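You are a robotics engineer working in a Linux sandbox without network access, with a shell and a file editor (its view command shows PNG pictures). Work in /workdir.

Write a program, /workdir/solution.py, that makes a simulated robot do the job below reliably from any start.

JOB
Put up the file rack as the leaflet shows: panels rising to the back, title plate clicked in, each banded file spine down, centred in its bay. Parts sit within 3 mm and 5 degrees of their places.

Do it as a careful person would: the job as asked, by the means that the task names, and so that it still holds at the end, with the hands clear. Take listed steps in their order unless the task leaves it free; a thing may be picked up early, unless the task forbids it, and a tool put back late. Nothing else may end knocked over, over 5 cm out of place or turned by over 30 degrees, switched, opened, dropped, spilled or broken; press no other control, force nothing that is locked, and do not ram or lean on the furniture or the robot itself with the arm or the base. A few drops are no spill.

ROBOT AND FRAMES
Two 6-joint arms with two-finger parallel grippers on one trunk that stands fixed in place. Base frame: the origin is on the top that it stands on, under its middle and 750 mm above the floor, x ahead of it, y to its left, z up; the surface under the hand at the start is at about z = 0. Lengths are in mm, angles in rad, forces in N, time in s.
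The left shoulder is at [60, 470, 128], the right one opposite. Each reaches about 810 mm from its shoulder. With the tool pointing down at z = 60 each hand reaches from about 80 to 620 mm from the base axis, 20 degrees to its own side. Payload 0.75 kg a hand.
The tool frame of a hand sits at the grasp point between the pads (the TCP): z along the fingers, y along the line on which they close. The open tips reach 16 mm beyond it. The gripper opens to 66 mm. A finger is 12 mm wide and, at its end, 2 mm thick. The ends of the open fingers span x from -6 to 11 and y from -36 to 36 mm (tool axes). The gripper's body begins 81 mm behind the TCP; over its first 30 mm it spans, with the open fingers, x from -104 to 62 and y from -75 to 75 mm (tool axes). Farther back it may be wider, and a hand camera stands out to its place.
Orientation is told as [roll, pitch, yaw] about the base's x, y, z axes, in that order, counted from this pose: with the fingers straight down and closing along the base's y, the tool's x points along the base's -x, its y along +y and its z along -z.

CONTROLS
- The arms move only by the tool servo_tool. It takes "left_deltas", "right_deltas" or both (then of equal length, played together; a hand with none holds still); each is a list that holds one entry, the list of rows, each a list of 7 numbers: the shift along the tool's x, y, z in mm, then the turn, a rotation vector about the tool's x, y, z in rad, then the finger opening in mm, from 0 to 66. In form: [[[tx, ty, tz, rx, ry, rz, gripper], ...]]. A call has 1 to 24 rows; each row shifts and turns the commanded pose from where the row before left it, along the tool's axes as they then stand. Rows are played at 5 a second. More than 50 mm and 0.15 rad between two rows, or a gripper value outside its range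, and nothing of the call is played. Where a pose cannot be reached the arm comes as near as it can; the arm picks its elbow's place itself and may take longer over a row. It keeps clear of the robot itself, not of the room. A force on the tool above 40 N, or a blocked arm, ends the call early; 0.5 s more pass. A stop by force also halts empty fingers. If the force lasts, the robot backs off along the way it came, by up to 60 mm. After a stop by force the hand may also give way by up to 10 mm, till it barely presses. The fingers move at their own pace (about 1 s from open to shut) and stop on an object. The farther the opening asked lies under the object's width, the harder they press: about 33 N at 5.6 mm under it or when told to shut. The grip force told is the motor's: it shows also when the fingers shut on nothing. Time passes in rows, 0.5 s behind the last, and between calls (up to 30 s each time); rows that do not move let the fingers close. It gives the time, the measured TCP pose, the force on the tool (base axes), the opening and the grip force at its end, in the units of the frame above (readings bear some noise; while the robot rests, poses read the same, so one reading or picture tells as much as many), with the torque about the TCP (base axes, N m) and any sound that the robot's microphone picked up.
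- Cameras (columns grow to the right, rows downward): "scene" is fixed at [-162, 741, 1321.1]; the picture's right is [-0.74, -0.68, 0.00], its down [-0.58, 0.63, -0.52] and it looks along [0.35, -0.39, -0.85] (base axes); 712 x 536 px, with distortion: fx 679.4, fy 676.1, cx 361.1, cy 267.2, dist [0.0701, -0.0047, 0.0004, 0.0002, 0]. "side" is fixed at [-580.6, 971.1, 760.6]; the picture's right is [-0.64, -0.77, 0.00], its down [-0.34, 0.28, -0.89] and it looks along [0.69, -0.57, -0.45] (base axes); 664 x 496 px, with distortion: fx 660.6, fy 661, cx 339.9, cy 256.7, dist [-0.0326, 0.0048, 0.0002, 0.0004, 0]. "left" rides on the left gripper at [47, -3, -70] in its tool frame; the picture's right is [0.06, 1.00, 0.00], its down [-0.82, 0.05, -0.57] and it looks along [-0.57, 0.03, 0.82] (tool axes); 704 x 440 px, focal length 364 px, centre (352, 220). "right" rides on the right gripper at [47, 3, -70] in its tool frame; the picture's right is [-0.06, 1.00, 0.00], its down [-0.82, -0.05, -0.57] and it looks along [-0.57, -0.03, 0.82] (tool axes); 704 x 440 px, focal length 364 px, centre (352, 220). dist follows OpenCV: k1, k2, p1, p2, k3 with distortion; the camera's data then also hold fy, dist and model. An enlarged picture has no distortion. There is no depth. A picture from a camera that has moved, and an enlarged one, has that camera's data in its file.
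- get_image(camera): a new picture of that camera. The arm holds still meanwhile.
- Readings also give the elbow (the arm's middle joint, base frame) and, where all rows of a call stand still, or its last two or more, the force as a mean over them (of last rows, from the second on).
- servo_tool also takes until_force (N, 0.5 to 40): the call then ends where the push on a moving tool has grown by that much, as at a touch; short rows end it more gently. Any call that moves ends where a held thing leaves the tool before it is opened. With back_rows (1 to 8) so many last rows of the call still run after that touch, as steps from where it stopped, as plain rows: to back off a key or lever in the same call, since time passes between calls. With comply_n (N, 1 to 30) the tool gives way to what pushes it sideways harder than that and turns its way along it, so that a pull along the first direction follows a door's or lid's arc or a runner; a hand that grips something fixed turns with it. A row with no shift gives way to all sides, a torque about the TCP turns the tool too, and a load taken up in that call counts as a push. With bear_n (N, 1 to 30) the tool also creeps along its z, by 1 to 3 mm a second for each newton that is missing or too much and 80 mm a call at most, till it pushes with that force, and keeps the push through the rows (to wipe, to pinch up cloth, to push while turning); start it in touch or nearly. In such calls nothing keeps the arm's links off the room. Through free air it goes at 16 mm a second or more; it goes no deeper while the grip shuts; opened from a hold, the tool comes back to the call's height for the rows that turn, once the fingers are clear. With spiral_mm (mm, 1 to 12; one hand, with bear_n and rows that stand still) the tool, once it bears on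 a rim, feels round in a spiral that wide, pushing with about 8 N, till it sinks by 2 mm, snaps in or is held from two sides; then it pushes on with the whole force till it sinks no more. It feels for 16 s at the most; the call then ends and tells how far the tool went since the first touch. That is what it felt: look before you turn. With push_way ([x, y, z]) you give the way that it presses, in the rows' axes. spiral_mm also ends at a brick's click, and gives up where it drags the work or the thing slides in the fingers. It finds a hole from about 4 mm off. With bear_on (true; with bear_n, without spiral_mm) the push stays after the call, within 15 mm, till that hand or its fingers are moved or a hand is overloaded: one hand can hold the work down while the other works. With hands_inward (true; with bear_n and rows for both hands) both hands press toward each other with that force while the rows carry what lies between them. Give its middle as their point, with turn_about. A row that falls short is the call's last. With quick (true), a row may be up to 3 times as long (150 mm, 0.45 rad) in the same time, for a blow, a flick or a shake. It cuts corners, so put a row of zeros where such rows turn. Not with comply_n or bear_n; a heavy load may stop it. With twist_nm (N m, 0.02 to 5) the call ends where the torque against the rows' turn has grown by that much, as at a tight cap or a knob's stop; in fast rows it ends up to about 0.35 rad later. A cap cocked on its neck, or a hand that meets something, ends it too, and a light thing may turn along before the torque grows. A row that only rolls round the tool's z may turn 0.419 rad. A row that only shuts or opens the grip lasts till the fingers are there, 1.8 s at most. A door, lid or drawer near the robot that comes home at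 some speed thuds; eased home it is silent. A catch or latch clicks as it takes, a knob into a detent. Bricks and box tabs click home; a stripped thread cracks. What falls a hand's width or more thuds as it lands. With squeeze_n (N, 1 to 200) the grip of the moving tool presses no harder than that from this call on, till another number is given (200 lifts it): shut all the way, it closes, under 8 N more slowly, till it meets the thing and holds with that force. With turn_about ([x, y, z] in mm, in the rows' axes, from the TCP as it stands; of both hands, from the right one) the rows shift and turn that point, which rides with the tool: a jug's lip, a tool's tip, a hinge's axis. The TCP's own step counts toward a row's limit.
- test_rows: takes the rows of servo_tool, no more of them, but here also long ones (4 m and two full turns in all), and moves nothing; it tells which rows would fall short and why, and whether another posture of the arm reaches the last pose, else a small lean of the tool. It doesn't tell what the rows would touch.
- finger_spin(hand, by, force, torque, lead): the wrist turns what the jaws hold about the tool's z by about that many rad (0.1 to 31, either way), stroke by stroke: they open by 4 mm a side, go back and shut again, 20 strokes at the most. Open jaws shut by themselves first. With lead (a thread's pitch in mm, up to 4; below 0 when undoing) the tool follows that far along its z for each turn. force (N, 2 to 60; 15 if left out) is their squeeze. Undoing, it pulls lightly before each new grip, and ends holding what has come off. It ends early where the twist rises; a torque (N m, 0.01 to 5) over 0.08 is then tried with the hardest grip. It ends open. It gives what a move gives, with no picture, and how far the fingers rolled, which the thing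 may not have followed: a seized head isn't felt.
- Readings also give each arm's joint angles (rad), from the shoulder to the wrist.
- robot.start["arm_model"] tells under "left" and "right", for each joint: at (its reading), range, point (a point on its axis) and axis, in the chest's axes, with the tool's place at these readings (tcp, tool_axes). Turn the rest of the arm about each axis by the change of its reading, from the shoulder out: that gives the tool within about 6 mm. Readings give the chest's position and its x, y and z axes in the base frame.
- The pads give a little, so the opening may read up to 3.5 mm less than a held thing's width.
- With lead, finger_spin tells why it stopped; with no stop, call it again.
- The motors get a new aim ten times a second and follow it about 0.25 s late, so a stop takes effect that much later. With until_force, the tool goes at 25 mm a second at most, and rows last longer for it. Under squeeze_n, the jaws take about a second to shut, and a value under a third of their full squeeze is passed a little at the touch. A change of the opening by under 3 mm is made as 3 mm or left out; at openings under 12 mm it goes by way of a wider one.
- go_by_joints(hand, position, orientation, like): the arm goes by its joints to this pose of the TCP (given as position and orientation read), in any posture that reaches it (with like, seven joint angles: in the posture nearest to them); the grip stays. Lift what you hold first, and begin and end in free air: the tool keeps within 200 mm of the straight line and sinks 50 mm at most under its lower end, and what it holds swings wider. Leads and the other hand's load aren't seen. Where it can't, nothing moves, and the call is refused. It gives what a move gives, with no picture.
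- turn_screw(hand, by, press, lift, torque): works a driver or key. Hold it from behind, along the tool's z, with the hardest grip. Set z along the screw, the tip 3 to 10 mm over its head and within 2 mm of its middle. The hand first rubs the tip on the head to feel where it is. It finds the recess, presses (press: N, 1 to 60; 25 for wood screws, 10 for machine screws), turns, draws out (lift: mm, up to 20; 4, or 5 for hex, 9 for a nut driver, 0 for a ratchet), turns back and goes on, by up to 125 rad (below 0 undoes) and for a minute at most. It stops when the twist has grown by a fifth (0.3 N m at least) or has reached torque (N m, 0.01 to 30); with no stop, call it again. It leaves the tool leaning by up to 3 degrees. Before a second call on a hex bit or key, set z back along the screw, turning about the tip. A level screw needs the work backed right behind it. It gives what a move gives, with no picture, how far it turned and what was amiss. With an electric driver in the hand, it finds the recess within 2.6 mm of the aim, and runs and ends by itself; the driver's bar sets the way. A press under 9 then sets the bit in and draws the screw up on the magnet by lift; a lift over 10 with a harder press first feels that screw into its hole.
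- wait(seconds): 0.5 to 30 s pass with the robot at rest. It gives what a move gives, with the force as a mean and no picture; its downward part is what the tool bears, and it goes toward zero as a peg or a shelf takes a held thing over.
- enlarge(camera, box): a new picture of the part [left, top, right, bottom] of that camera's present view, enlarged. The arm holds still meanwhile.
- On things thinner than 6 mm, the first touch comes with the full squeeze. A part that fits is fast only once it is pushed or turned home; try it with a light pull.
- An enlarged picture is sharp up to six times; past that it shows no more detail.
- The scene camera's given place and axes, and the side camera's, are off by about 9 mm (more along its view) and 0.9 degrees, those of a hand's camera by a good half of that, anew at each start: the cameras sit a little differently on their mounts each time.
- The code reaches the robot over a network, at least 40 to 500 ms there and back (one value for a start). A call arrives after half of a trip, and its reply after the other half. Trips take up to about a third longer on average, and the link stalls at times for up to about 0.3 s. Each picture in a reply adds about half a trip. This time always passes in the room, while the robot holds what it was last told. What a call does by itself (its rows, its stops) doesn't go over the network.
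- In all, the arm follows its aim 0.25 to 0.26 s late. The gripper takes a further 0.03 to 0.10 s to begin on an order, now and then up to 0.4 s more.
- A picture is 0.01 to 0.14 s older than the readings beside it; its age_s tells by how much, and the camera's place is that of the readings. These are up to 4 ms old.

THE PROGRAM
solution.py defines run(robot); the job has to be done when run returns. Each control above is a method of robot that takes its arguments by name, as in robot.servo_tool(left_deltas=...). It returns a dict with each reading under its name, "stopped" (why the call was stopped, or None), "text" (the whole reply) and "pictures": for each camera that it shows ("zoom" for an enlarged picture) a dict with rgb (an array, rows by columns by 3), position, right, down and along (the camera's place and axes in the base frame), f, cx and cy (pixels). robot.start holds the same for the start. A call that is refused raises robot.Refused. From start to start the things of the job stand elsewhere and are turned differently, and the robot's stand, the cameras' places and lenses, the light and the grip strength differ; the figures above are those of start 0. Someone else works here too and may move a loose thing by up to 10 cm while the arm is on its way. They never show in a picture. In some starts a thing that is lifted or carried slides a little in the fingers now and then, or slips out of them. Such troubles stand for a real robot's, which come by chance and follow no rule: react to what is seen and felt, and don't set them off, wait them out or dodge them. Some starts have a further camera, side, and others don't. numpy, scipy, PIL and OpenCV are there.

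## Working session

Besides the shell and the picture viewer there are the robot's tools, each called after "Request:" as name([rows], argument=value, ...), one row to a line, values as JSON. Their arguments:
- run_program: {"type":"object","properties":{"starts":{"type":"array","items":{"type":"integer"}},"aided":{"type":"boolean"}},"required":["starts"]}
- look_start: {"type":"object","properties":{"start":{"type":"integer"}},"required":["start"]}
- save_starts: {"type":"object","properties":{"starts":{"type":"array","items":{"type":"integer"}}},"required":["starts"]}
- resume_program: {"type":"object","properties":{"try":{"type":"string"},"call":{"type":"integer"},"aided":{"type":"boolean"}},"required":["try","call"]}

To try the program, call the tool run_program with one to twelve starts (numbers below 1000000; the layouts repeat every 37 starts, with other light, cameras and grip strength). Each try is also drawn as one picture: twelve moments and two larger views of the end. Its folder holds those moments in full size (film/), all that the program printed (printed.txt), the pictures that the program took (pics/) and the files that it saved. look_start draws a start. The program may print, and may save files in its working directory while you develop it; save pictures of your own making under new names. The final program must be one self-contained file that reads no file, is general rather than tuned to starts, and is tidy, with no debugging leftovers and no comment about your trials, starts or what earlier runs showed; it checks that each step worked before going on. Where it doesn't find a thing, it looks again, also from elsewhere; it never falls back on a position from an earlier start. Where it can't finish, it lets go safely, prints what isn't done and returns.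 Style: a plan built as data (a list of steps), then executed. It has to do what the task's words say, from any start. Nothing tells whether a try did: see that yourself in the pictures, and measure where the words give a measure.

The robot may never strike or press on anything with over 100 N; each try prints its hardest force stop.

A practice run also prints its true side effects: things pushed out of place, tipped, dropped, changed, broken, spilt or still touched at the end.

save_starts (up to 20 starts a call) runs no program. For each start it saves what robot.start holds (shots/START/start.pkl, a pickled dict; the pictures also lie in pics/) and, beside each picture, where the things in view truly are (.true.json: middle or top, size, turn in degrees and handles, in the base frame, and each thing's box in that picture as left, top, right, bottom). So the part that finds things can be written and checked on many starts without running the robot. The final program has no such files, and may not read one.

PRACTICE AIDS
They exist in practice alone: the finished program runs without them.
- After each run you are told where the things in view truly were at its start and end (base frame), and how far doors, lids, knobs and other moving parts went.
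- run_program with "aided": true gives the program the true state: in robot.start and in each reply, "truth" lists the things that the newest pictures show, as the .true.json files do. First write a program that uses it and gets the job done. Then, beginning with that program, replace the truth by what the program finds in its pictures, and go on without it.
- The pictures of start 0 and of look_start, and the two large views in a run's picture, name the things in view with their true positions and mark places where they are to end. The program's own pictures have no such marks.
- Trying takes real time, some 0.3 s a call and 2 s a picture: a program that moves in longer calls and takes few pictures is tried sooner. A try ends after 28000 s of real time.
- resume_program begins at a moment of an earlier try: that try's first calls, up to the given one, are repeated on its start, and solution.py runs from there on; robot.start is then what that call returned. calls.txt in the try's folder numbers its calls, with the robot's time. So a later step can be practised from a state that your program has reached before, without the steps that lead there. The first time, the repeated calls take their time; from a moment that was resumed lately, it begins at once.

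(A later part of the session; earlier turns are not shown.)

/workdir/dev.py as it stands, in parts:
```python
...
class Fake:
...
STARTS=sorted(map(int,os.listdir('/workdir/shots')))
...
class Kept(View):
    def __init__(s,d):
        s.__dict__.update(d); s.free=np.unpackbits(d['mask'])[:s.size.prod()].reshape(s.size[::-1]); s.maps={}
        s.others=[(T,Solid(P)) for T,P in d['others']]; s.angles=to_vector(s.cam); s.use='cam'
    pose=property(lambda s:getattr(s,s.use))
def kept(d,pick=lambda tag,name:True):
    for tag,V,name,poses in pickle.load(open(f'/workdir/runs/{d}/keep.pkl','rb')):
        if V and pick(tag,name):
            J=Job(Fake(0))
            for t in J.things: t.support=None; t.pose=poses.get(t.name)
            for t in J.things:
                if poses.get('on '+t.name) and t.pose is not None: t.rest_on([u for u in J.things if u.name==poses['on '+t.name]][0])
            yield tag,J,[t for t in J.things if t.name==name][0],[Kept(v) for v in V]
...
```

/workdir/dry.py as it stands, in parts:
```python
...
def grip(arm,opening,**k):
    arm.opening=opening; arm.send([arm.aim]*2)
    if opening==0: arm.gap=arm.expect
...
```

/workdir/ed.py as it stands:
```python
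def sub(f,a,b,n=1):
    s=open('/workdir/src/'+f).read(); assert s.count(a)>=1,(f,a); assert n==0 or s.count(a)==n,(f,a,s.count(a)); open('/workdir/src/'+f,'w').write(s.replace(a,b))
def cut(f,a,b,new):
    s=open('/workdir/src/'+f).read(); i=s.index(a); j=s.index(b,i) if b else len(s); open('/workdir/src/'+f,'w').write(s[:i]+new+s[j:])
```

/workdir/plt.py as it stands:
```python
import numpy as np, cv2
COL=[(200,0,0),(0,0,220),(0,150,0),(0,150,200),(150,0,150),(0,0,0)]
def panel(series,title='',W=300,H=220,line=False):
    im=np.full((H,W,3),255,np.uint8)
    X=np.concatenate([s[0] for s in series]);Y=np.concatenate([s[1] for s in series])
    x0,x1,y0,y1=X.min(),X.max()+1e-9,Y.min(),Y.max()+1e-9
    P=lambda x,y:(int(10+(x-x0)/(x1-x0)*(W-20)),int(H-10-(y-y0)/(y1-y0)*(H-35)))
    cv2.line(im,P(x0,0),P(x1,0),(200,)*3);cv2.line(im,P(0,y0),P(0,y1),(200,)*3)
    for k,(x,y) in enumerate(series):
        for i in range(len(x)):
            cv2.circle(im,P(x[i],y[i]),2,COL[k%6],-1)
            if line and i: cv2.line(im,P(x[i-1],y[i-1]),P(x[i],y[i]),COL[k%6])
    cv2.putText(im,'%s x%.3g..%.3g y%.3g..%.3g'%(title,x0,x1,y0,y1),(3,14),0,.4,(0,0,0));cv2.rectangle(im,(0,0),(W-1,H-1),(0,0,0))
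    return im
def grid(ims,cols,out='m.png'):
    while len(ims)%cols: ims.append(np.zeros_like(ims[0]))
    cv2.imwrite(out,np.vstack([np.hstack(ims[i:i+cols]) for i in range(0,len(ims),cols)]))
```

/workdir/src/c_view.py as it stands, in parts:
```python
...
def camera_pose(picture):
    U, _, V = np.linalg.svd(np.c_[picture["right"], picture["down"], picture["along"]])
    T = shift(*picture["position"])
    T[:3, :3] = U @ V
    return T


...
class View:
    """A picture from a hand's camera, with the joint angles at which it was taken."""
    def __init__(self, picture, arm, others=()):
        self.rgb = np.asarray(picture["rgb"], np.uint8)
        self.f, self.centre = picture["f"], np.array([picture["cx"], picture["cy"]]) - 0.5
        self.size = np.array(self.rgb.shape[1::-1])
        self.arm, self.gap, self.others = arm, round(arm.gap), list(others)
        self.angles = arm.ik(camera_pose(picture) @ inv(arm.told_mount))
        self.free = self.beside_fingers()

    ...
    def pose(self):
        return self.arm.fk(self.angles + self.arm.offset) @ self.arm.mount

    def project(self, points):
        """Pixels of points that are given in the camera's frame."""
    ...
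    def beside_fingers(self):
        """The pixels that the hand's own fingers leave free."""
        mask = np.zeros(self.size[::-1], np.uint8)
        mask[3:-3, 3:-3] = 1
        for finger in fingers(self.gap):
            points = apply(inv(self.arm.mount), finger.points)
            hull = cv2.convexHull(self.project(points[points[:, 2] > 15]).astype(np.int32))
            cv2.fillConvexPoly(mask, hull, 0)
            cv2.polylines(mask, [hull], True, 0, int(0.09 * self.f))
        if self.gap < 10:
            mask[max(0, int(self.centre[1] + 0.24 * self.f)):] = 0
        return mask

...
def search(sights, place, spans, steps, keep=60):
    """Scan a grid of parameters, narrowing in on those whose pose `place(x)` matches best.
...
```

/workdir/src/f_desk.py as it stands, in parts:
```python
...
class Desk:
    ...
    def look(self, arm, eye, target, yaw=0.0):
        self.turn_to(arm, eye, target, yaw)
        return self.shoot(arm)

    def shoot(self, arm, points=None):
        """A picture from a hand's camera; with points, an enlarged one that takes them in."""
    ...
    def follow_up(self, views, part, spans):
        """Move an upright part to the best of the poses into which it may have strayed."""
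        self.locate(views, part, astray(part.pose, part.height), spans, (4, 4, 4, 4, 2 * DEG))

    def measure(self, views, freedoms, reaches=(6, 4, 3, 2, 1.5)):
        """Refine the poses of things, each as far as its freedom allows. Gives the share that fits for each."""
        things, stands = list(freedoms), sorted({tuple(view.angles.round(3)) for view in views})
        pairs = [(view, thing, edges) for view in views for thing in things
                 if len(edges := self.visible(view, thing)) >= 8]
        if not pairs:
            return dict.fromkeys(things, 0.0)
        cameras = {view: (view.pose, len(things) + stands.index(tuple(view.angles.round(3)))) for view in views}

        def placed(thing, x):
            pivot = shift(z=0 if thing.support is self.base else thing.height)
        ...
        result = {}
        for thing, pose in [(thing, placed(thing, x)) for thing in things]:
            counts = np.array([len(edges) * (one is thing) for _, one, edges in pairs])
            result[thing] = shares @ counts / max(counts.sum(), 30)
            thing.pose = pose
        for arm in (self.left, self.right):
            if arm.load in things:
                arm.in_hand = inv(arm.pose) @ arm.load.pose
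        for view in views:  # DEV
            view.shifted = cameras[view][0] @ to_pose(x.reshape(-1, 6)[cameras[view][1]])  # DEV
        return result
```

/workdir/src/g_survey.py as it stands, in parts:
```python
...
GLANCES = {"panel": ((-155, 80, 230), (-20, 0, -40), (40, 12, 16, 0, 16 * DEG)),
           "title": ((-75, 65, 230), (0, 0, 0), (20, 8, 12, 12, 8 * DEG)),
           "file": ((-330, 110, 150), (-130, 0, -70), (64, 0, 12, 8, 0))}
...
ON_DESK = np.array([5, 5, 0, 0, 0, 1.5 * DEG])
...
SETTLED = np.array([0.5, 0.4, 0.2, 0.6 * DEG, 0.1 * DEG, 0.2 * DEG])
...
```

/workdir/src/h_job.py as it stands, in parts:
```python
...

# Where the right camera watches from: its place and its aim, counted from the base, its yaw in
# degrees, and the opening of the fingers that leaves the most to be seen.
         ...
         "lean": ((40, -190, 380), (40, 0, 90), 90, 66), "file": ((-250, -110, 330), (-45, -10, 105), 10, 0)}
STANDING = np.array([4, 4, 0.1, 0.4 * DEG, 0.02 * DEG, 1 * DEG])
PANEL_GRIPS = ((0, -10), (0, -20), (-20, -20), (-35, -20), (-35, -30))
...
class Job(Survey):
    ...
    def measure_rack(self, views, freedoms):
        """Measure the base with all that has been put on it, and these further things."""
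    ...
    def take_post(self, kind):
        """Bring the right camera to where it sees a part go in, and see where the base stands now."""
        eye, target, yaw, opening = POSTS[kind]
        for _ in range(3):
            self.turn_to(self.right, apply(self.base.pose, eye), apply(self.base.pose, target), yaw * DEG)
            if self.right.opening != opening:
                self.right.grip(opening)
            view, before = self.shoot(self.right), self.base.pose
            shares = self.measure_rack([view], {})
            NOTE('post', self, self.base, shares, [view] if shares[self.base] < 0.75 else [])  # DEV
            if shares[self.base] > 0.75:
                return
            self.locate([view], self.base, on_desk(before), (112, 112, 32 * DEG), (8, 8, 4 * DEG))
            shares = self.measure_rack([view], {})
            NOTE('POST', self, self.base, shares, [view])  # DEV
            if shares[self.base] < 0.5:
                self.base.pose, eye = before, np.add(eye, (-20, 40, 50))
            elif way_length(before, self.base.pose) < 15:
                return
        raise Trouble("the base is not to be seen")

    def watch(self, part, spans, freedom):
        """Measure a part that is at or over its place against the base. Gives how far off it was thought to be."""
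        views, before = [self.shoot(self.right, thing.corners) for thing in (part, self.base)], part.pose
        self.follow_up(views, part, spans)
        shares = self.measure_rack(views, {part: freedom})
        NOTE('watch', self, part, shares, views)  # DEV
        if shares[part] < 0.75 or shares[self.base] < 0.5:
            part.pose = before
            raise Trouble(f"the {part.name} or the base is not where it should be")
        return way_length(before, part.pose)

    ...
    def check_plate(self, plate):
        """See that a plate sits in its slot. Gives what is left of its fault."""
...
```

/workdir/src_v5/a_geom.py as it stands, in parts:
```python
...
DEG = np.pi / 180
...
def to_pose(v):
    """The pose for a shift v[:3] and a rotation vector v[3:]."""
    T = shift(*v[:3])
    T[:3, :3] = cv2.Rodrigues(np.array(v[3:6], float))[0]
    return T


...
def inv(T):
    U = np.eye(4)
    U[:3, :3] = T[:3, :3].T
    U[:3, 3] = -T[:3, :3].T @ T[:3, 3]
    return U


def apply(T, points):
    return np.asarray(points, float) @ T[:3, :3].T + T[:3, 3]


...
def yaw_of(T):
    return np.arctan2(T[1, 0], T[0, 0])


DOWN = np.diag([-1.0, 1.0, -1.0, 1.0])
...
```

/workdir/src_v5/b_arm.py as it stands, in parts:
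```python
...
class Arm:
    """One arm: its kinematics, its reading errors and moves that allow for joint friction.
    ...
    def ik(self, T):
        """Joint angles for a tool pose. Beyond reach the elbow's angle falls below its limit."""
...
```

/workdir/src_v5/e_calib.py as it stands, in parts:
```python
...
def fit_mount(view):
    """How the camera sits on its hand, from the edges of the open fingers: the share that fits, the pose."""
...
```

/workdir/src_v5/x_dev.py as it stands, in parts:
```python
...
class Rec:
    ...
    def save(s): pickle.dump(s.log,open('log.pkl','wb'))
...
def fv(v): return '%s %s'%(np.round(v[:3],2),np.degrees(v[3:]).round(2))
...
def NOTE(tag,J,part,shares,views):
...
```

View /workdir/m.png

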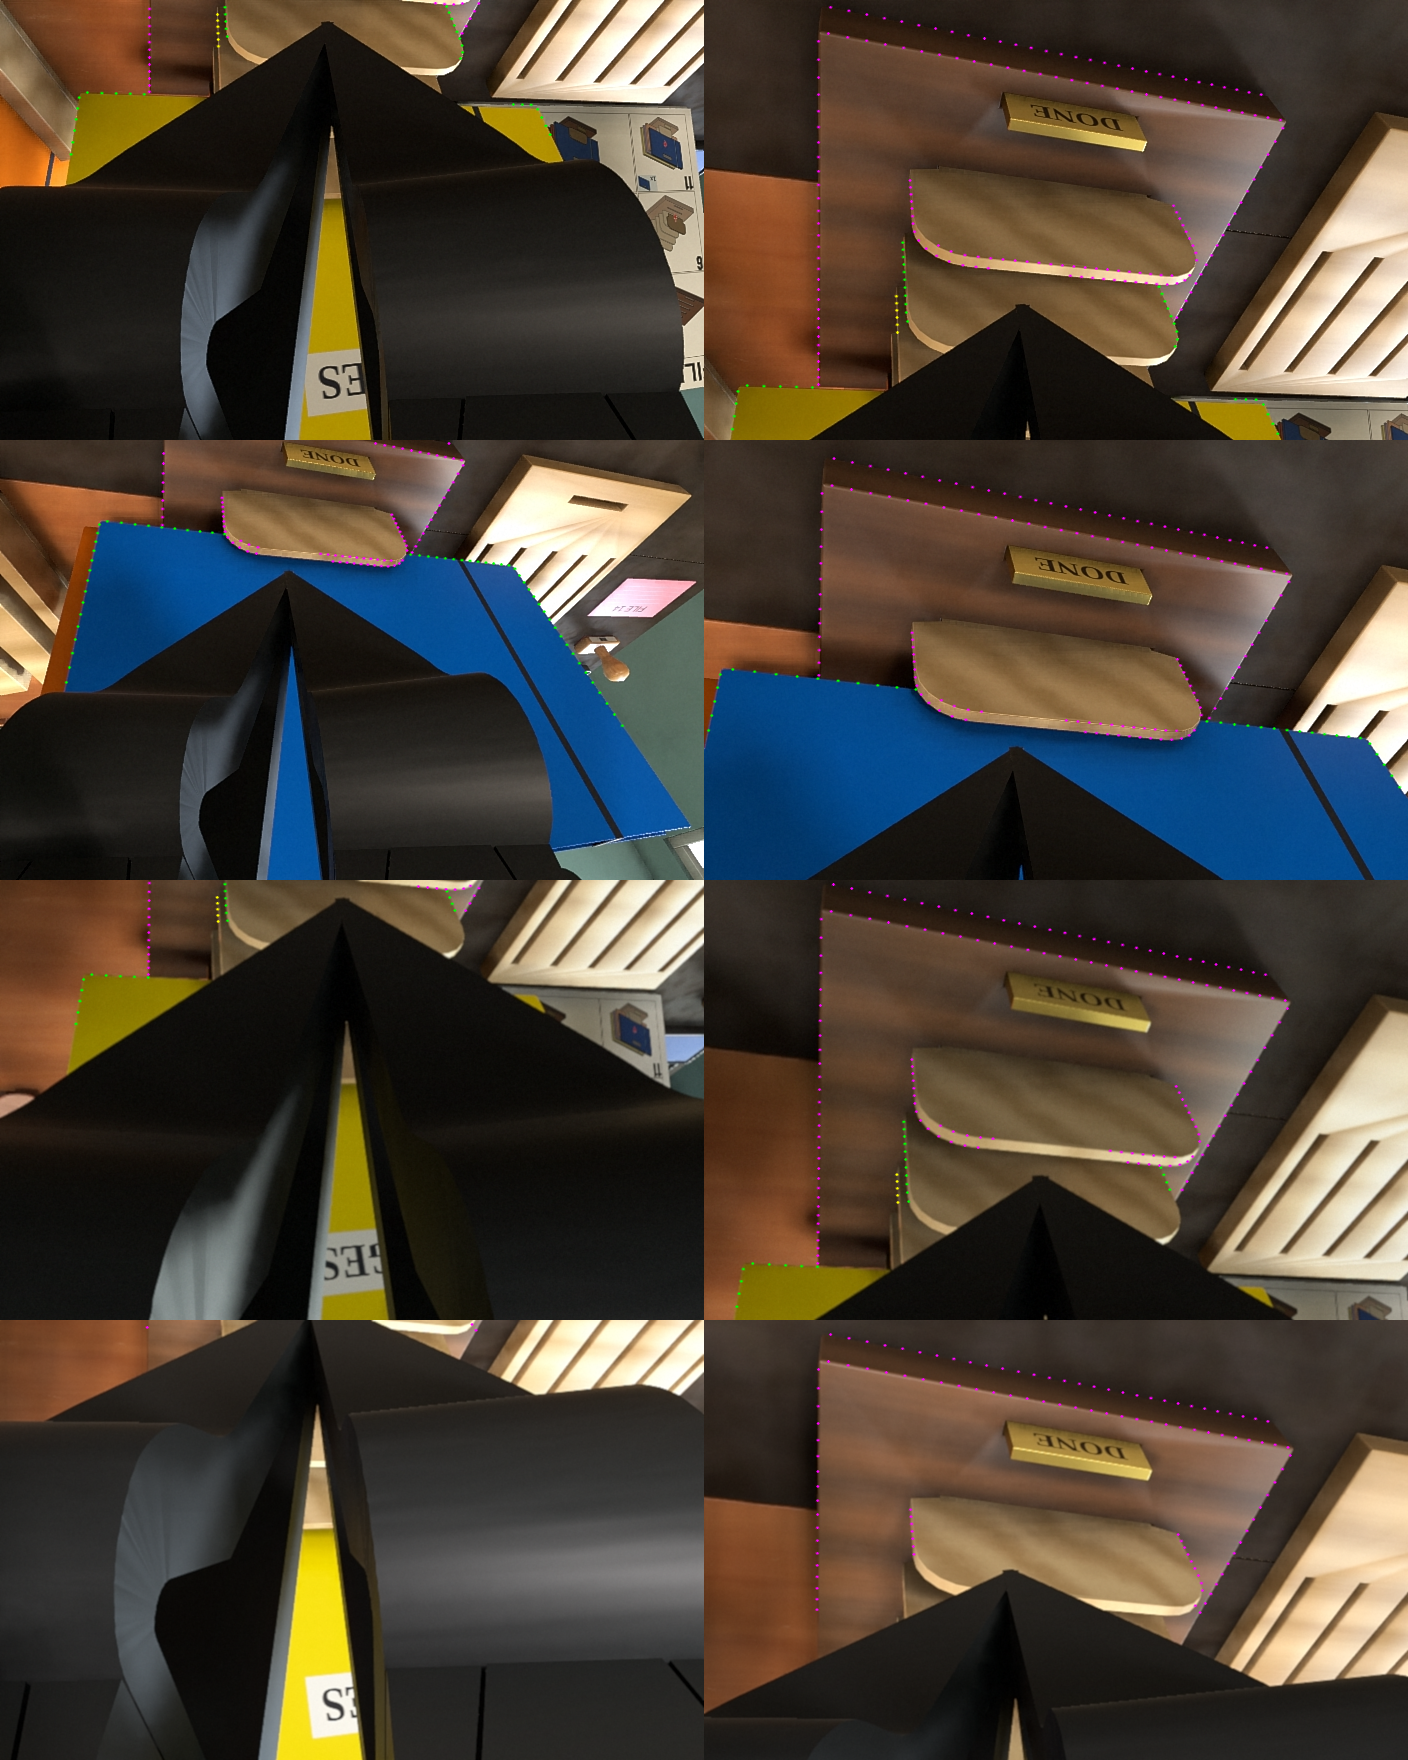

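```bash
cd /workdir && cat > t7.py <<'EOF'
from dev import *
import glob
for n in STARTS:
    rb=Fake(n); a=Arm(rb,'right'); p=rb.start['pictures']['right']; m=a.told_mount
    tip=apply(inv(m),(0,0,16)); 
    print(n,m[:3,3].round(0),'pitch %.1f'%np.degrees(np.arctan2(-m[0,2],m[2,2])),'roll %.1f'%np.degrees(np.arcsin(m[0,0])),'f',round(p['f']),p['rgb'].shape[:2],'half %.1f'%np.degrees(np.arctan(p['cy']/p['f'])),'tip %.1f'%np.degrees(np.arctan2(-tip[1],tip[2])), 'tipdir %.1f'%np.degrees(np.arctan2(m[0,3],16-m[2,3])))
EOF
python t7.py; for s in 63 38 48 55; do ls runs/025_start$s | head -20 | tr '\n' ' '; echo; done
```

```text
0 [ 48.   2. -69.] pitch 35.0 roll -3.5 f 364 (440, 704) half 31.2 tip 5.6 tipdir 29.5
1 [ 48.   2. -70.] pitch 35.0 roll -3.5 f 364 (440, 704) half 31.2 tip 5.9 tipdir 29.2
2 [ 47.   2. -69.] pitch 35.1 roll -3.5 f 364 (440, 704) half 31.2 tip 6.4 tipdir 28.7
3 [ 49.   3. -70.] pitch 35.1 roll -3.4 f 364 (440, 704) half 31.2 tip 5.5 tipdir 29.6
4 [ 47.   4. -69.] pitch 35.1 roll -3.5 f 364 (440, 704) half 31.2 tip 6.2 tipdir 28.9
5 [ 47.   4. -70.] pitch 35.1 roll -3.5 f 364 (440, 704) half 31.2 tip 6.2 tipdir 28.8
8 [ 48.   4. -70.] pitch 35.0 roll -3.5 f 364 (440, 704) half 31.2 tip 5.6 tipdir 29.4
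10 [ 47.   4. -69.] pitch 35.1 roll -3.5 f 364 (440, 704) half 31.2 tip 6.3 tipdir 28.8
11 [ 47.   4. -70.] pitch 35.2 roll -3.4 f 364 (440, 704) half 31.2 tip 6.2 tipdir 29.0
12 [ 47.   2. -69.] pitch 35.2 roll -3.4 f 364 (440, 704) half 31.2 tip 6.5 tipdir 28.7
13 [ 48.   2. -70.] pitch 35.1 roll -3.5 f 364 (440, 704) half 31.2 tip 6.0 tipdir 29.2
14 [ 48.   3. -70.] pitch 35.0 roll -3.5 f 364 (440, 704) half 31.2 tip 5.9 tipdir 29.1
15 [ 48.   4. -69.] pitch 35.1 roll -3.4 f 364 (440, 704) half 31.2 tip 5.7 tipdir 29.4
16 [ 48.   3. -69.] pitch 35.1 roll -3.5 f 364 (440, 704) half 31.2 tip 5.6 tipdir 29.5
17 [ 48.   2. -70.] pitch 35.2 roll -3.5 f 364 (440, 704) half 31.2 tip 5.9 tipdir 29.3
18 [ 47.   2. -69.] pitch 35.1 roll -3.5 f 364 (440, 704) half 31.2 tip 6.4 tipdir 28.7
19 [ 47.   4. -70.] pitch 35.2 roll -3.7 f 364 (440, 704) half 31.2 tip 6.4 tipdir 28.8
20 [ 48.   2. -69.] pitch 35.1 roll -3.5 f 364 (440, 704) half 31.2 tip 5.8 tipdir 29.3
21 [ 47.   4. -69.] pitch 35.1 roll -3.5 f 364 (440, 704) half 31.2 tip 6.3 tipdir 28.8
22 [ 48.   4. -69.] pitch 35.1 roll -3.6 f 364 (440, 704) half 31.2 tip 5.7 tipdir 29.3
23 [ 47.   2. -70.] pitch 35.1 roll -3.4 f 364 (440, 704) half 31.2 tip 6.4 tipdir 28.7
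24 [ 48.   4. -69.] pitch 35.2 roll -3.5 f 364 (440, 704) half 31.2 tip 5.9 tipdir 29.3
25 [ 47.   4. -70.] pitch 35.1 roll -3.5 f 364 (440, 704) half 31.2 tip 6.3 tipdir 28.8
26 [ 47.   2. -70.] pitch 35.0 roll -3.6 f 364 (440, 704) half 31.2 tip 6.4 tipdir 28.6
27 [ 47.   4. -70.] pitch 35.2 roll -3.5 f 364 (440, 704) half 31.2 tip 6.5 tipdir 28.6
28 [ 49.   3. -69.] pitch 35.1 roll -3.5 f 364 (440, 704) half 31.2 tip 5.2 tipdir 29.9
29 [ 48.   2. -70.] pitch 35.2 roll -3.5 f 364 (440, 704) half 31.2 tip 6.0 tipdir 29.2
30 [ 48.   4. -70.] pitch 35.2 roll -3.4 f 364 (440, 704) half 31.2 tip 6.1 tipdir 29.1
31 [ 48.   2. -69.] pitch 35.1 roll -3.5 f 364 (440, 704) half 31.2 tip 5.6 tipdir 29.5
32 [ 46.   3. -70.] pitch 35.1 roll -3.5 f 364 (440, 704) half 31.2 tip 6.9 tipdir 28.2
33 [ 48.   2. -69.] pitch 35.1 roll -3.5 f 364 (440, 704) half 31.2 tip 5.9 tipdir 29.3
34 [ 47.   4. -69.] pitch 35.2 roll -3.3 f 364 (440, 704) half 31.2 tip 6.3 tipdir 28.9
35 [ 48.   4. -69.] pitch 35.1 roll -3.4 f 364 (440, 704) half 31.2 tip 5.9 tipdir 29.2
36 [ 46.   4. -69.] pitch 35.1 roll -3.5 f 364 (440, 704) half 31.2 tip 6.6 tipdir 28.5
43 [ 47.   3. -69.] pitch 35.1 roll -3.5 f 364 (440, 704) half 31.2 tip 6.2 tipdir 28.9
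44 [ 48.   2. -70.] pitch 35.1 roll -3.4 f 364 (440, 704) half 31.2 tip 6.0 tipdir 29.2
46 [ 47.   2. -70.] pitch 35.2 roll -3.4 f 364 (440, 704) half 31.2 tip 6.6 tipdir 28.6
calls.txt dev.txt film film.png keep.pkl pics printed.txt solution.py 
calls.txt dev.txt film film.png keep.pkl pics printed.txt solution.py 
calls.txt dev.txt film film.png keep.pkl pics printed.txt solution.py 
calls.txt dev.txt film film.png keep.pkl pics printed.txt solution.py 
```

```bash
cd /workdir && cat > t8.py <<'EOF'
from dev import *
import os
if not os.path.exists('mounts.pkl'):
    M={}
    for n in STARTS:
        rb=Fake(n); a=Arm(rb,'right'); v=View(rb.start['pictures']['right'],a); sh,x=fit_mount(v); M[n]=(sh,x); print(n,round(sh,2),fv(x),flush=True)
    pickle.dump(M,open('mounts.pkl','wb'))
EOF
time python t8.py; python - <<'EOF'
from PIL import Image
import glob,json
import numpy as np
ims=[]
for s in (38,63,48):
    fs=[f for f in sorted(glob.glob(f'/workdir/runs/025_start{s}/pics/*right.png'))]
    print(s,len(fs),fs[-3:])
    ims.append(np.array(Image.open(fs[-1] if s!=48 else fs[-4]).convert('RGB')))
ims.append(np.array(Image.open('/workdir/runs/025_start38/pics/000_right.png').convert('RGB')))
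Image.fromarray(np.vstack([np.hstack(ims[:2]),np.hstack(ims[2:])])).save('/workdir/m.png')
EOF
```

```text
0 1.0 [-2.88 -2.53 -0.54] [ 0.14 -0.18 -0.42]
1 1.0 [ 0.06  4.7  -2.88] [ 0.14 -0.02 -0.44]
2 0.99 [-2.2   0.92  7.11] [-0.18 -0.   -0.16]
3 1.0 [ 2.45  1.43 -1.55] [-0.03 -0.24  0.38]
4 1.0 [ 3.63  1.76 -2.39] [-0.2   0.01 -0.07]
5 1.0 [-2.49  4.55 -6.09] [-0.13 -0.08  0.04]
8 1.0 [-1.67 -0.85 -0.76] [ 0.17 -0.2  -0.31]
10 1.0 [ -3.35   3.11 -10.75] [ 0.1  -0.23 -0.29]
11 0.99 [-1.22 -4.87  4.45] [0.03 0.03 0.3 ]
12 1.0 [ 0.71 -4.49  6.93] [ 0.05 -0.03  0.09]
13 0.99 [ 1.54 -4.19 -2.12] [ 0.11 -0.01  0.18]
14 0.99 [-3.92 -3.   -6.9 ] [-0.04 -0.17 -0.27]
15 1.0 [ 3.32  0.79 -8.56] [-0.1  -0.19 -0.03]
16 1.0 [0.08 0.47 7.44] [ 0.09 -0.14 -0.09]
17 1.0 [-0.44  3.41  2.08] [-0.02 -0.04 -0.03]
18 0.99 [ 2.04 -3.62 -1.68] [0.19 0.23 0.21]
19 1.0 [ 1.88  4.17 -3.21] [0.08 0.1  0.01]
20 0.99 [ 2.11  7.09 -1.36] [ 0.02 -0.22  0.26]
21 1.0 [0.72 0.51 2.52] [-0.14  0.07  0.14]
22 1.0 [-2.05  1.8  -7.41] [-0.07 -0.13 -0.29]
23 0.98 [-2.87 -1.25 12.38] [-0.2  -0.01 -0.03]
24 1.0 [-0.75 -5.21 -5.06] [ 0.22 -0.09 -0.07]
25 1.0 [ 0.17 -1.78 -6.8 ] [0.2  0.06 0.24]
26 1.0 [-2.87 -5.97 -2.59] [ 0.04  0.06 -0.1 ]
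27 1.0 [ 3.25 -5.39  2.63] [0.24 0.03 0.08]
28 1.0 [-5.24  8.03 -5.14] [ 0.05 -0.15  0.21]
29 1.0 [-0.86  5.96 -5.72] [ 0.06 -0.18 -0.2 ]
30 1.0 [-0.12  4.44 -0.07] [0.14 0.15 0.32]
31 0.99 [-3.9   0.61 10.36] [-0.13 -0.11 -0.09]
32 1.0 [ 2.4  -2.83 -7.21] [ 0.23 -0.01 -0.19]
33 1.0 [ 1.35  3.19 -3.36] [0.15 0.24 0.3 ]
34 1.0 [ -5.14  -1.36 -10.96] [-0.14 -0.16  0.05]
35 1.0 [-4.29  3.64  6.91] [-0.09  0.12  0.08]
36 1.0 [-0.43  1.43  0.97] [ 0.09 -0.13  0.56]
43 0.99 [-2.6   7.15  3.97] [-0.29 -0.06  0.15]
44 1.0 [-1.04 -0.72  4.38] [ 0.21 -0.11  0.23]
46 1.0 [-2.2  -0.77 -5.64] [-0.16 -0.1  -0.03]
38 26 ['/workdir/runs/025_start38/pics/336_right.png', '/workdir/runs/025_start38/pics/344_right.png', '/workdir/runs/025_start38/pics/354_right.png']
63 24 ['/workdir/runs/025_start63/pics/344_right.png', '/workdir/runs/025_start63/pics/351_right.png', '/workdir/runs/025_start63/pics/358_right.png']
48 30 ['/workdir/runs/025_start48/pics/475_right.png', '/workdir/runs/025_start48/pics/501_right.png', '/workdir/runs/025_start48/pics/535_right.png']
real	0m7.043s
user	0m13.345s
sys	0m0.228s
```

View /workdir/m.png

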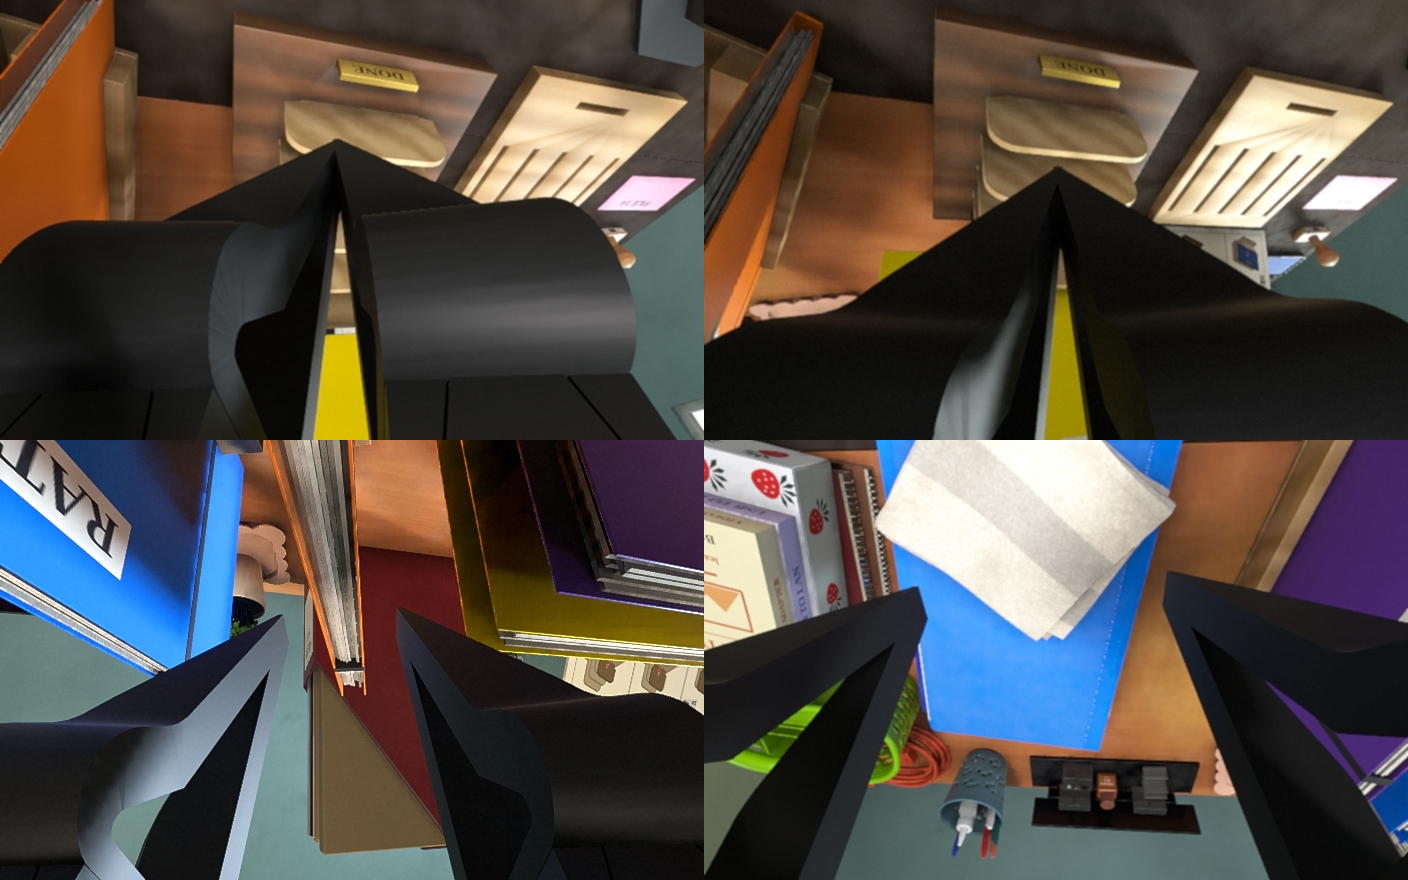

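```bash
cd /workdir && sed -n '17,70p' runs/025_start55/dev.txt | cut -c1-170; cat t4.py
```

```text
== find the title plate 0 49 98.9 15
  found title  sh 0.00/0.97 err [-2.1  0.1 -9.7] t0
== mark off the rest of the desk 0 53 109.1 17
== make room for the files 0 53 109.1 17
  room base sh 0.94/0.94 err [3.  2.6]
    room [ 0.   30.04] [ 0.03  0.31 -0.43]
    room 33.1 [-3.14 28.38 -1.07]
  post base sh 0.95/0.95 err [2.4 4.1]
== put in the 170 mm panel 0 70 143.4 18
  hover [1.] 170 mm sh 0.00/1.00 err [-3.3 -0.2 -0.1] t4
  post base sh 0.96/0.96 err [2.5 4. ]
  watch 170 mm sh 0.94/0.92 err [0.3 0.5 1.1] t1 fault [-4.31  0.29 48.14] [-0.34 -0.59 -0.19]
  watch 170 mm sh 0.91/0.93 err [0.4 0.9 0.5] t4 fault [-0.79  0.37 39.48] [ 0.09 -4.1   0.17]
    enter [ 3.63  0.49 23.11] [ 3.46  0.08 16.33] [ 3.46  0.08 16.33]
    in [0.77 2.   0.44]
  watch 170 mm sh 0.93/0.92 err [ 2.1  2.4 -0.5] t2 lean 2 fault [-1.15 -0.86 -0.46] [ 0.74 -0.25 -0.16]
== make room for the files 0 97 194.0 19
== put in the 150 mm panel 0 97 194.0 19
  hover [1.] 150 mm sh 0.00/1.00 err [-4.8  0.2 -0.1] t0
  post base sh 0.94/0.94 err [2.6 4.4]
  watch 150 mm sh 0.88/0.95 err [ 0.2 -0.7  0.9] t4 fault [-2.25 -0.83 52.93] [ 0.02 -3.72 -0.11]
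    enter [ 3.85 -0.38 22.98] [ 3.72  0.39 15.79] [ 3.72  0.39 15.79]
    in [2.81 1.68 0.43]
  watch 150 mm sh 0.92/0.64 err [ 4.   1.4 -0. ] t0 lean 00 fault [-0.26  4.04 -0.03] [-3.39 -0.7   0.23]
Could not put in the 150 mm panel: the 150 mm panel or the base is not where it should be.
== put in the 150 mm panel 1 124 246.0 21
  post base sh 0.87/0.87 err [3.  4.9]
  watch 150 mm sh 0.94/0.98 err [ 0.4 -0.5  1.5] t0 fault [1.36 0.37 1.51] [0.34 0.13 0.24]
  watch 150 mm sh 0.89/0.75 err [3.1 1.1 2.4] t0 lean 00 fault [-0.    3.08  2.38] [-2.47 -0.57  0.24]
Could not put in the 150 mm panel: the 150 mm panel or the base is not where it should be.
== put in the 150 mm panel 2 132 255.4 22
  post base sh 0.88/0.88 err [2.8 4.8]
  watch 150 mm sh 0.94/0.99 err [ 0.1 -0.6  1.8] t0 fault [1.45 0.15 1.77] [0.45 0.15 0.2 ]
  watch 150 mm sh 0.92/0.74 err [3.4 2.1 3. ] t0 lean 00 fault [-1.02  3.45  2.96] [-2.6  -1.78  0.25]
Could not put in the 150 mm panel: the 150 mm panel or the base is not where it should be.
== put in the 150 mm panel 3 140 261.4 23
  post base sh 0.89/0.89 err [2.8 4.8]
  watch 150 mm sh 0.93/0.98 err [ 0.  -0.6  1.9] t0 fault [1.54 0.02 1.94] [0.46 0.14 0.18]
  watch 150 mm sh 0.93/0.72 err [3.9 2.4 1.8] t0 lean 00 fault [-1.19  3.87  1.79] [-3.07 -1.96  0.33]
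Could not put in the 150 mm panel: the 150 mm panel or the base is not where it should be.
Not done: put in the 150 mm panel; put in the 130 mm panel; put in the 110 mm panel; put in the 90 mm panel; put in the title plate; click the title plate in; straighten 
import t2, dev, sys
from t2 import *
def both(run):
    A=list(cases(run)); K=[k for k in pickle.load(open(f'runs/{run}/keep.pkl','rb'))]
    for J,part,S,true,e0 in cases(run,'shut'):
        V=[a for a in A if a[1].name==part.name][-1][2]
        for s in S: s.angles=V[0].angles
        yield J,part,V,S,true,e0
CASES=[c for run in ('024_start40','024_start57','024_start48') for c in both(run)]
def run_all(name,pick,label=.7,cam=(1.2,.3),riders=SETTLED,free=STANDING,show=False):
    out=[];sh=[]
    for J,part,V,S,true,e0 in CASES:
        saved=[(t,t.local) for t in J.things]; e=part.edges
        reset(J); part.local=flat_pose(*part.local[:2,3],yaw_of(part.local))@shift(z=28)
        lab=(e[:,2]>170)&(e[:,2]<215)&(abs(e[:,0])<51)
        part.edges=e+np.outer(lab,[0,0,label,0,0,0,0,0,0,0])
        sp=dev.spreads
        dev.spreads=lambda a,b: sp(*cam) if (a,b)==(1.2,.3) else sp(a,b)
        F={J.base:ON_DESK,**({} if riders is None else dict.fromkeys(J.panels+[J.title],riders)),part:free}
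        r=J.measure(pick(V,S),F); sh.append(r[part])
        dev.spreads=sp
        out.append(err(J,part,true)); part.edges=e
        for t,l in saved: t.local=l
    out=np.array(out); print(name,cam,'mean',out.mean(0),'std',out.std(0),'max',abs(out).max(0),'share',np.min(sh).round(2))
    if show: print(out.T)
for cam in ((1.2,.3),(3,.7)):
    run_all('open',lambda V,S:V,cam=cam)
    run_all('shut',lambda V,S:S,cam=cam)
    run_all('both',lambda V,S:V+S,cam=cam,show=True)
    run_all('both norider',lambda V,S:V+S,cam=cam,riders=None)
    run_all('both upright',lambda V,S:V+S,cam=cam,free=STANDING*[1,1,1,0,1,1])
```

```bash
cd /workdir && cp -r src src_v6 && cat t2.py && head -4 runs/025_start55/dev.txt && grep -h "^  cal \[" runs/02[45]*/dev.txt
```

```text
from dev import *
import sys
def cases(run,tagw='watch'):
    lines=[l for l in open(f'runs/{run}/dev.txt') if re.match(r'  %s (yellow|purple|orange|blue)'%tagw,l)]
    for l,(tag,J,part,V) in zip(lines,kept(run,lambda tag,name: tag==tagw and 'file' in name)):
        err=np.array(re.search(r'err \[([^\]]*)\]',l).group(1).split(),float)
        true=apply(part.pose,(0,0,part.height/2))-J.base.pose[:3,3]-err
        if 'lean' in l: yield J,part,V,true,err
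def err(J,part,true): return (apply(part.pose,(0,0,part.height/2))-J.base.pose[:3,3]-true)[:2]
def reset(J):
    for p in J.panels+[J.title]: p.local=p.home
def variants(J,part,V):
    def a(): reset(J); return J.measure(V,{**J.rack(),part:STANDING})
    def b(): reset(J); return J.measure(V,{J.base:ON_DESK,part:STANDING})
    def c():
        reset(J); part.local=flat_pose(*part.local[:2,3],yaw_of(part.local))@shift(z=28); return J.measure(V,{**J.rack(),part:STANDING*[1,1,.1,0,0,1]})
    def d():
        reset(J); part.local=flat_pose(*part.local[:2,3],yaw_of(part.local))@shift(z=28); e=part.edges; part.edges=e[e[:,2]<120]
        r=J.measure(V,{**J.rack(),part:STANDING*[1,1,.1,0,0,1]}); part.edges=e; return r
    return a,b,c,d
if __name__=='__main__':
  for run in ('024_start40','024_start57','024_start48'):
    R=[]
    for J,part,V,true,e0 in cases(run):
        saved=[(t,t.local) for t in J.things]; row=[e0[:2]]
        for f in variants(J,part,V):
            for t,l in saved: t.local=l
            f(); row.append(err(J,part,true))
        print(part.name[:3],*[np.round(r,1) for r in row],(V[0].cam[:3,3]-J.base.pose[:3,3]).round())
== find the base 0 0 0.0 0
  cal [0.97 0.9  1.   0.98 0.89 0.99 0.92 0.97 0.99 0.97] [ 0.61 -0.   -0.04  0.53  0.83  1.34] [-0.87 -0.36 -0.01  3.17 -0.67  4.56]
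  cal base err [2.8 3.2]
== find the files 0 31 44.1 10
  cal [1.   0.99 0.98 0.99 0.92 0.95 0.89 1.   0.95 0.96] [ 0.39 -0.11 -0.06 -1.63  0.63 -0.13] [ 1.4   0.14 -0.16 -3.91 -0.46 -2.47]
  cal [1.   0.91 0.98 0.98 0.92 0.96 0.94 0.99 1.   1.  ] [ 0.53  0.14 -0.39  0.11  0.46 -1.96] [ 0.06  0.    0.    0.8  -1.8   1.38]
  cal [0.99 1.   1.   0.97 0.96 0.89 0.97 0.99] [-0.15  0.07  0.    0.32  0.31  1.89] [ 0.01 -0.39  0.03  0.38 -0.38 -3.4 ]
  cal [0.99 0.9  1.   0.98 0.9  0.99 0.92 0.93 0.99 0.98] [ 0.6  -0.02 -0.01  0.52  0.82  1.35] [-0.83 -0.4  -0.04  3.15 -0.62  4.65]
  cal [0.99 0.99 0.97 0.98 0.92 0.98 0.99 0.91 1.   0.98] [ 1.    0.3  -0.69 -1.31 -0.37 -0.44] [-1.13  0.1  -0.33  2.83 -0.53 -2.69]
  cal [0.99 0.97 0.97 0.97 0.95 0.95 0.94 0.93 0.97 0.96] [ 0.33 -0.29  0.15 -2.16 -0.33 -2.46] [-0.24  0.01 -0.03 -0.51  1.31 -0.7 ]
  cal [0.99 0.99 0.96 0.98 0.94 0.97 0.88 0.99 0.97 0.89] [ 0.4  -0.07 -0.12 -1.62  0.67 -0.07] [ 1.54  0.12 -0.06 -4.1  -0.55 -2.31]
  cal [0.99 0.99 0.99 0.98 0.96 0.9  0.98 0.98 0.95] [-0.16  0.09 -0.06  0.37  0.29  1.84] [-0.11 -0.59  0.37  0.4  -0.59 -3.54]
  cal [0.97 0.9  1.   0.98 0.89 0.99 0.92 0.97 0.99 0.97] [ 0.61 -0.   -0.04  0.53  0.83  1.34] [-0.87 -0.36 -0.01  3.17 -0.67  4.56]
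  cal [1.   0.98 0.97 0.97 0.93 0.94 0.93 0.95 0.98 0.98] [ 0.31 -0.36  0.27 -2.17 -0.38 -2.43] [-0.17 -0.08  0.1  -0.54  1.26 -0.62]
```

```bash
cd /workdir && python - <<'EOF'
from ed import *
sub('c_view.py','''        self.angles = arm.ik(camera_pose(picture) @ inv(arm.told_mount))
''','''        self.angles, self.error = arm.ik(camera_pose(picture) @ inv(arm.told_mount)), np.eye(4)
''')
sub('c_view.py','''@ self.arm.mount

    def project''','''@ self.arm.mount @ self.error

    def project''')
sub('c_view.py','''        if self.gap < 10:
            mask[max(0, int(self.centre[1] + 0.24 * self.f)):] = 0
''','')
sub('f_desk.py','''        for view in views:  # DEV
            view.shifted = cameras[view][0] @ to_pose(x.reshape(-1, 6)[cameras[view][1]])  # DEV
''','''        for view, (_, k) in cameras.items():
            view.error = view.error @ to_pose(x.reshape(-1, 6)[k])
''')
sub('f_desk.py','''        """Refine the poses of things, each as far as its freedom allows. Gives the share that fits for each."""
''','''        """Refine the poses of the cameras and of things, each as far as its freedom allows.

        Gives the share of each thing's edges that fits.
        """
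''')
sub('g_survey.py','(20, 8, 12, 12, 8 * DEG)','(20, 0, 12, 12, 8 * DEG)')
cut('h_job.py','# Where the right camera watches from','STANDING =','''# Where the right camera watches from: its place, then its aims with their yaws in degrees, counted from the base.
POSTS = {"panel": ((-210, -130, 340), [((30, 0, 60), 20)]), "title": ((-240, -150, 220), [((-104, 0, 35), 45)]),
         "lean": ((40, -190, 380), [((40, 0, 90), 90)]),
         "file": ((-250, -110, 330), [((-30, -120, 110), 0), ((-10, 120, 100), 40)])}
''')
cut('h_job.py','''        eye, target, yaw, opening = POSTS[kind]''','''            shares = self.measure_rack([view], {})
            NOTE('post\'''','''        eye, [(target, yaw), *_] = POSTS[kind]
        if self.right.opening < 66:
            self.right.grip(66)
        for _ in range(3):
            before = self.base.pose
            view = self.look(self.right, apply(before, eye), apply(before, target), yaw * DEG)
''')
cut('h_job.py','    def watch(self, part, spans, freedom):','''        shares = self.measure_rack(views, {part: freedom})''','''    def views_of(self, part):
        """Pictures from the right camera's post: of a plate and of the base, or of each end of a file."""
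        if part.kind != "file":
            return [self.shoot(self.right, thing.corners) for thing in (part, self.base)]
        eye, aims = POSTS["file"]
        aims = sorted(aims, key=lambda aim: abs(yaw_of(self.right.pose @ DOWN) - aim[1] * DEG))
        return [self.look(self.right, apply(self.base.pose, eye), apply(self.base.pose, target), yaw * DEG)
                for target, yaw in aims]

    def watch(self, part, spans, freedom):
        """Measure a part that is at or over its place against the base. Gives how far off it was thought to be."""
        views = self.views_of(part)
        self.measure(views, {self.base: ON_DESK})
        before = part.pose
        self.follow_up(views, part, spans)
''')
sub('h_job.py','''self.watch(plate, (0, 0, 8 * (plate.height > 120), 0, 0), SETTLED + [1, 0, 3, 0, 1 * DEG, 0])''','''self.watch(plate, (4, 4, 8, 0, 0), SETTLED + [1.5, 0, 3, 0, 1 * DEG, 0])''')
EOF
sed -i 's/s.angles=to_vector(s.cam); s.use=.cam./s.angles=to_vector(s.cam); s.use="cam"; s.error=np.eye(4)/; s/    pose=property(lambda s:getattr(s,s.use))/    pose=property(lambda s:getattr(s,s.use)@s.error)/' dev.py
cat > t9.py <<'EOF'
from dev import *
import dev,sys
dev.NOTE=lambda *a:0
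def cases(run,pat):
    lines=[l for l in open(f'runs/{run}/dev.txt') if re.match(r'  watch (%s)'%pat,l)]
    for l,(tag,J,part,V) in zip(lines,kept(run,lambda tag,name: tag=='watch' and re.match(pat,name))):
        err=np.array(re.search(r'err \[([^\]]*)\]',l).group(1).split(),float)
        true=apply(part.pose,(0,0,part.height/2))-J.base.pose[:3,3]-err
        if 'lean' in l: yield J,part,V,true,err,l
if __name__=='__main__':
  E=[]
  for run in sys.argv[1:]:
    for J,part,V,true,e0,l in cases(run,r'\d|title'):
        J.views_of=lambda p:V
        sh=[]
        m=J.measure_rack
        def mr(*a): r=m(*a); sh.append(r[part]); return r
        J.measure_rack=mr
        w=J.watch; got=[]
        def ww(*a):
            try: return w(*a)
            finally: got.append(apply(part.pose,(0,0,part.height/2))-J.base.pose[:3,3]-true)
        J.watch=ww
        try: f=J.check_plate(part); res=''
        except Trouble as t: res=str(t)
        print(run[4:],part.name[:3],'old',e0,re.search(r'sh \S+',l).group(0),re.search(r' t\d',l).group(0),'new',got[0].round(1),'%.2f'%sh[0],res); E.append([e0,got[0]])
  E=np.array(E); print(E.std(0),abs(E).max(0))
EOF
time python t9.py 025_start55 025_start63 025_start38 025_start48
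```

```text
start55 170 old [ 2.1  2.4 -0.5] sh 0.93/0.92  t2 new [0.4 1.  0.6] 0.94 
start55 150 old [ 4.   1.4 -0. ] sh 0.92/0.64  t0 new [-0.4 -0.8  2.5] 0.99 
start55 150 old [3.1 1.1 2.4] sh 0.89/0.75  t0 new [-0.4  0.2  2. ] 0.97 
start55 150 old [3.4 2.1 3. ] sh 0.92/0.74  t0 new [-0.3  0.2  2. ] 0.97 
start55 150 old [3.9 2.4 1.8] sh 0.93/0.72  t0 new [-0.2  0.2  1.9] 0.97 
start63 170 old [0.4 0.  0.4] sh 0.95/0.98  t0 new [-0.3 -0.1  1.2] 0.95 
start63 150 old [-0.  -1.1  0.6] sh 0.95/0.99  t0 new [-0.3 -1.2  1.2] 0.95 
start63 130 old [-0.3 -0.2  1.2] sh 0.96/1.00  t0 new [-0.3 -0.3  1.5] 0.97 
start63 110 old [-0.2 -0.1  0.8] sh 0.94/1.00  t0 new [-0.5 -0.9  2. ] 0.97 
start63 90  old [-0.1  0.2  0.3] sh 0.97/1.00  t0 new [-0.2 -0.3  1.2] 0.97 
start63 tit old [-0.   1.4 -0.3] sh 0.96/1.00  t0 new [ 0.2  1.9 -0.9] 1.00 
start63 170 old [ 0.1  1.  -0.2] sh 0.96/0.99  t0 new [ 0.1  1.  -0.2] 0.99 
start63 150 old [-0.   0.5  0.3] sh 0.97/0.98  t0 new [-0.   0.5  0.3] 0.98 
start38 170 old [0.4 0.5 0.5] sh 0.96/0.91  t0 new [0.8 0.5 0.3] 0.90 
start38 150 old [-0.1 -0.7  1.2] sh 0.97/0.99  t3 new [-0.2 -0.8  1.6] 0.96 
start38 130 old [-0.4  0.2  0.9] sh 0.97/1.00  t0 new [-0.4  0.2  1.2] 0.98 
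start38 110 old [-0.  -0.3  0.5] sh 0.98/1.00  t0 new [-0.9 -1.4  3.2] 0.98 
start38 90  old [-0.  -0.1  0.1] sh 0.97/1.00  t0 new [ 0.  -0.1  0.2] 1.00 
start38 tit old [-0.2  0.1 -0. ] sh 0.94/1.00  t0 new [ 0.1  0.7 -0.8] 1.00 
start38 170 old [0.3 0.6 0.6] sh 0.98/0.96  t0 new [0.3 0.5 0.8] 0.96 
start38 150 old [ 0.4  0.6 -0.4] sh 1.00/0.96  t0 new [ 0.4  0.7 -0.5] 0.98 
start48 170 old [ 0.2 -0.3  0.5] sh 0.97/0.91  t0 new [ 0.1 -0.3  0.6] 0.91 
start48 150 old [-0.3 -1.3  1.9] sh 0.94/0.96  t3 new [-0.4 -1.4  2.2] 0.97 
start48 130 old [-0.2 -0.1  1.2] sh 0.93/1.00  t2 new [-0.3 -0.3  1.6] 0.99 
start48 110 old [-0.5  0.3  0. ] sh 0.93/1.00  t0 new [-1.2  0.   1.9] 0.97 
start48 90  old [-1.  -0.   0.6] sh 0.94/1.00  t0 new [-1.  -0.   0.7] 0.98 
start48 tit old [-0.2  1.1 -0.7] sh 0.93/1.00  t0 new [-0.4  1.1 -0.1] 1.00 
start48 170 old [0.1 0.1 0.5] sh 0.95/1.00  t0 new [0.1 0.4 0. ] 1.00 
start48 150 old [-0.1  0.9 -0.6] sh 0.96/0.98  t3 new [-0.   1.  -0.7] 0.98 
start48 150 old [ 0.2  0.9 -0.7] sh 0.96/0.99  t2 new [ 0.1  0.5 -0. ] 0.99 
start48 150 old [-0.4  0.8 -1.1] sh 0.97/0.99  t0 new [-0.2  0.3 -0. ] 0.99 
[[1.3  0.88 0.91]
 [0.41 0.76 1.05]] [[4.   2.4  3.  ]
 [1.15 1.95 3.23]]
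real	0m16.693s
user	0m19.832s
sys	0m0.923s
```

```bash
cd /workdir && for v in "(4, 0, 8, 0, 0)" "(0, 0, 8, 0, 0)"; do sed -i -E "s/self.watch\(plate, \([0-9], [0-9], 8, 0, 0\)/self.watch(plate, $v/" src/h_job.py; python t9.py 025_start55 025_start63 025_start38 025_start48 | cut -c1-100 | awk 'NR<6 || /110/ || /\[\[|^ \[/'; done
```

```text
start55 170 old [ 2.1  2.4 -0.5] sh 0.93/0.92  t2 new [ 2.1  2.4 -0.5] 0.91 
start55 150 old [ 4.   1.4 -0. ] sh 0.92/0.64  t0 new [ 0.1 -0.6  1.6] 1.00 
start55 150 old [3.1 1.1 2.4] sh 0.89/0.75  t0 new [-0.5  0.1 -1.8] 0.90 
start55 150 old [3.4 2.1 3. ] sh 0.92/0.74  t0 new [0.2 0.3 1.2] 1.00 
start55 150 old [3.9 2.4 1.8] sh 0.93/0.72  t0 new [0.3 0.3 1.1] 1.00 
start63 110 old [-0.2 -0.1  0.8] sh 0.94/1.00  t0 new [-0.4 -0.7  1.4] 0.99 
start38 110 old [-0.  -0.3  0.5] sh 0.98/1.00  t0 new [-0.1 -0.9  1.2] 1.00 
start48 110 old [-0.5  0.3  0. ] sh 0.93/1.00  t0 new [-0.5  0.3 -0.1] 1.00 
[[1.3  0.88 0.91]
 [0.51 0.78 0.83]] [[4.   2.4  3.  ]
 [2.13 2.39 1.95]]
start55 170 old [ 2.1  2.4 -0.5] sh 0.93/0.92  t2 new [0.4 0.9 0.7] 0.97 
start55 150 old [ 4.   1.4 -0. ] sh 0.92/0.64  t0 new [ 0.1 -0.6  1.5] 1.00 
start55 150 old [3.1 1.1 2.4] sh 0.89/0.75  t0 new [0.  0.3 1.3] 1.00 
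start55 150 old [3.4 2.1 3. ] sh 0.92/0.74  t0 new [0.2 0.3 1.1] 1.00 
start55 150 old [3.9 2.4 1.8] sh 0.93/0.72  t0 new [0.3 0.3 1.1] 1.00 
start63 110 old [-0.2 -0.1  0.8] sh 0.94/1.00  t0 new [-0.3 -0.6  1.4] 0.99 
start38 110 old [-0.  -0.3  0.5] sh 0.98/1.00  t0 new [ 0.  -0.9  1. ] 1.00 
start48 110 old [-0.5  0.3  0. ] sh 0.93/1.00  t0 new [-0.4  0.3 -0.2] 1.00 
[[1.3  0.88 0.91]
 [0.33 0.68 0.73]] [[4.   2.4  3.  ]
 [1.   1.51 1.94]]
```

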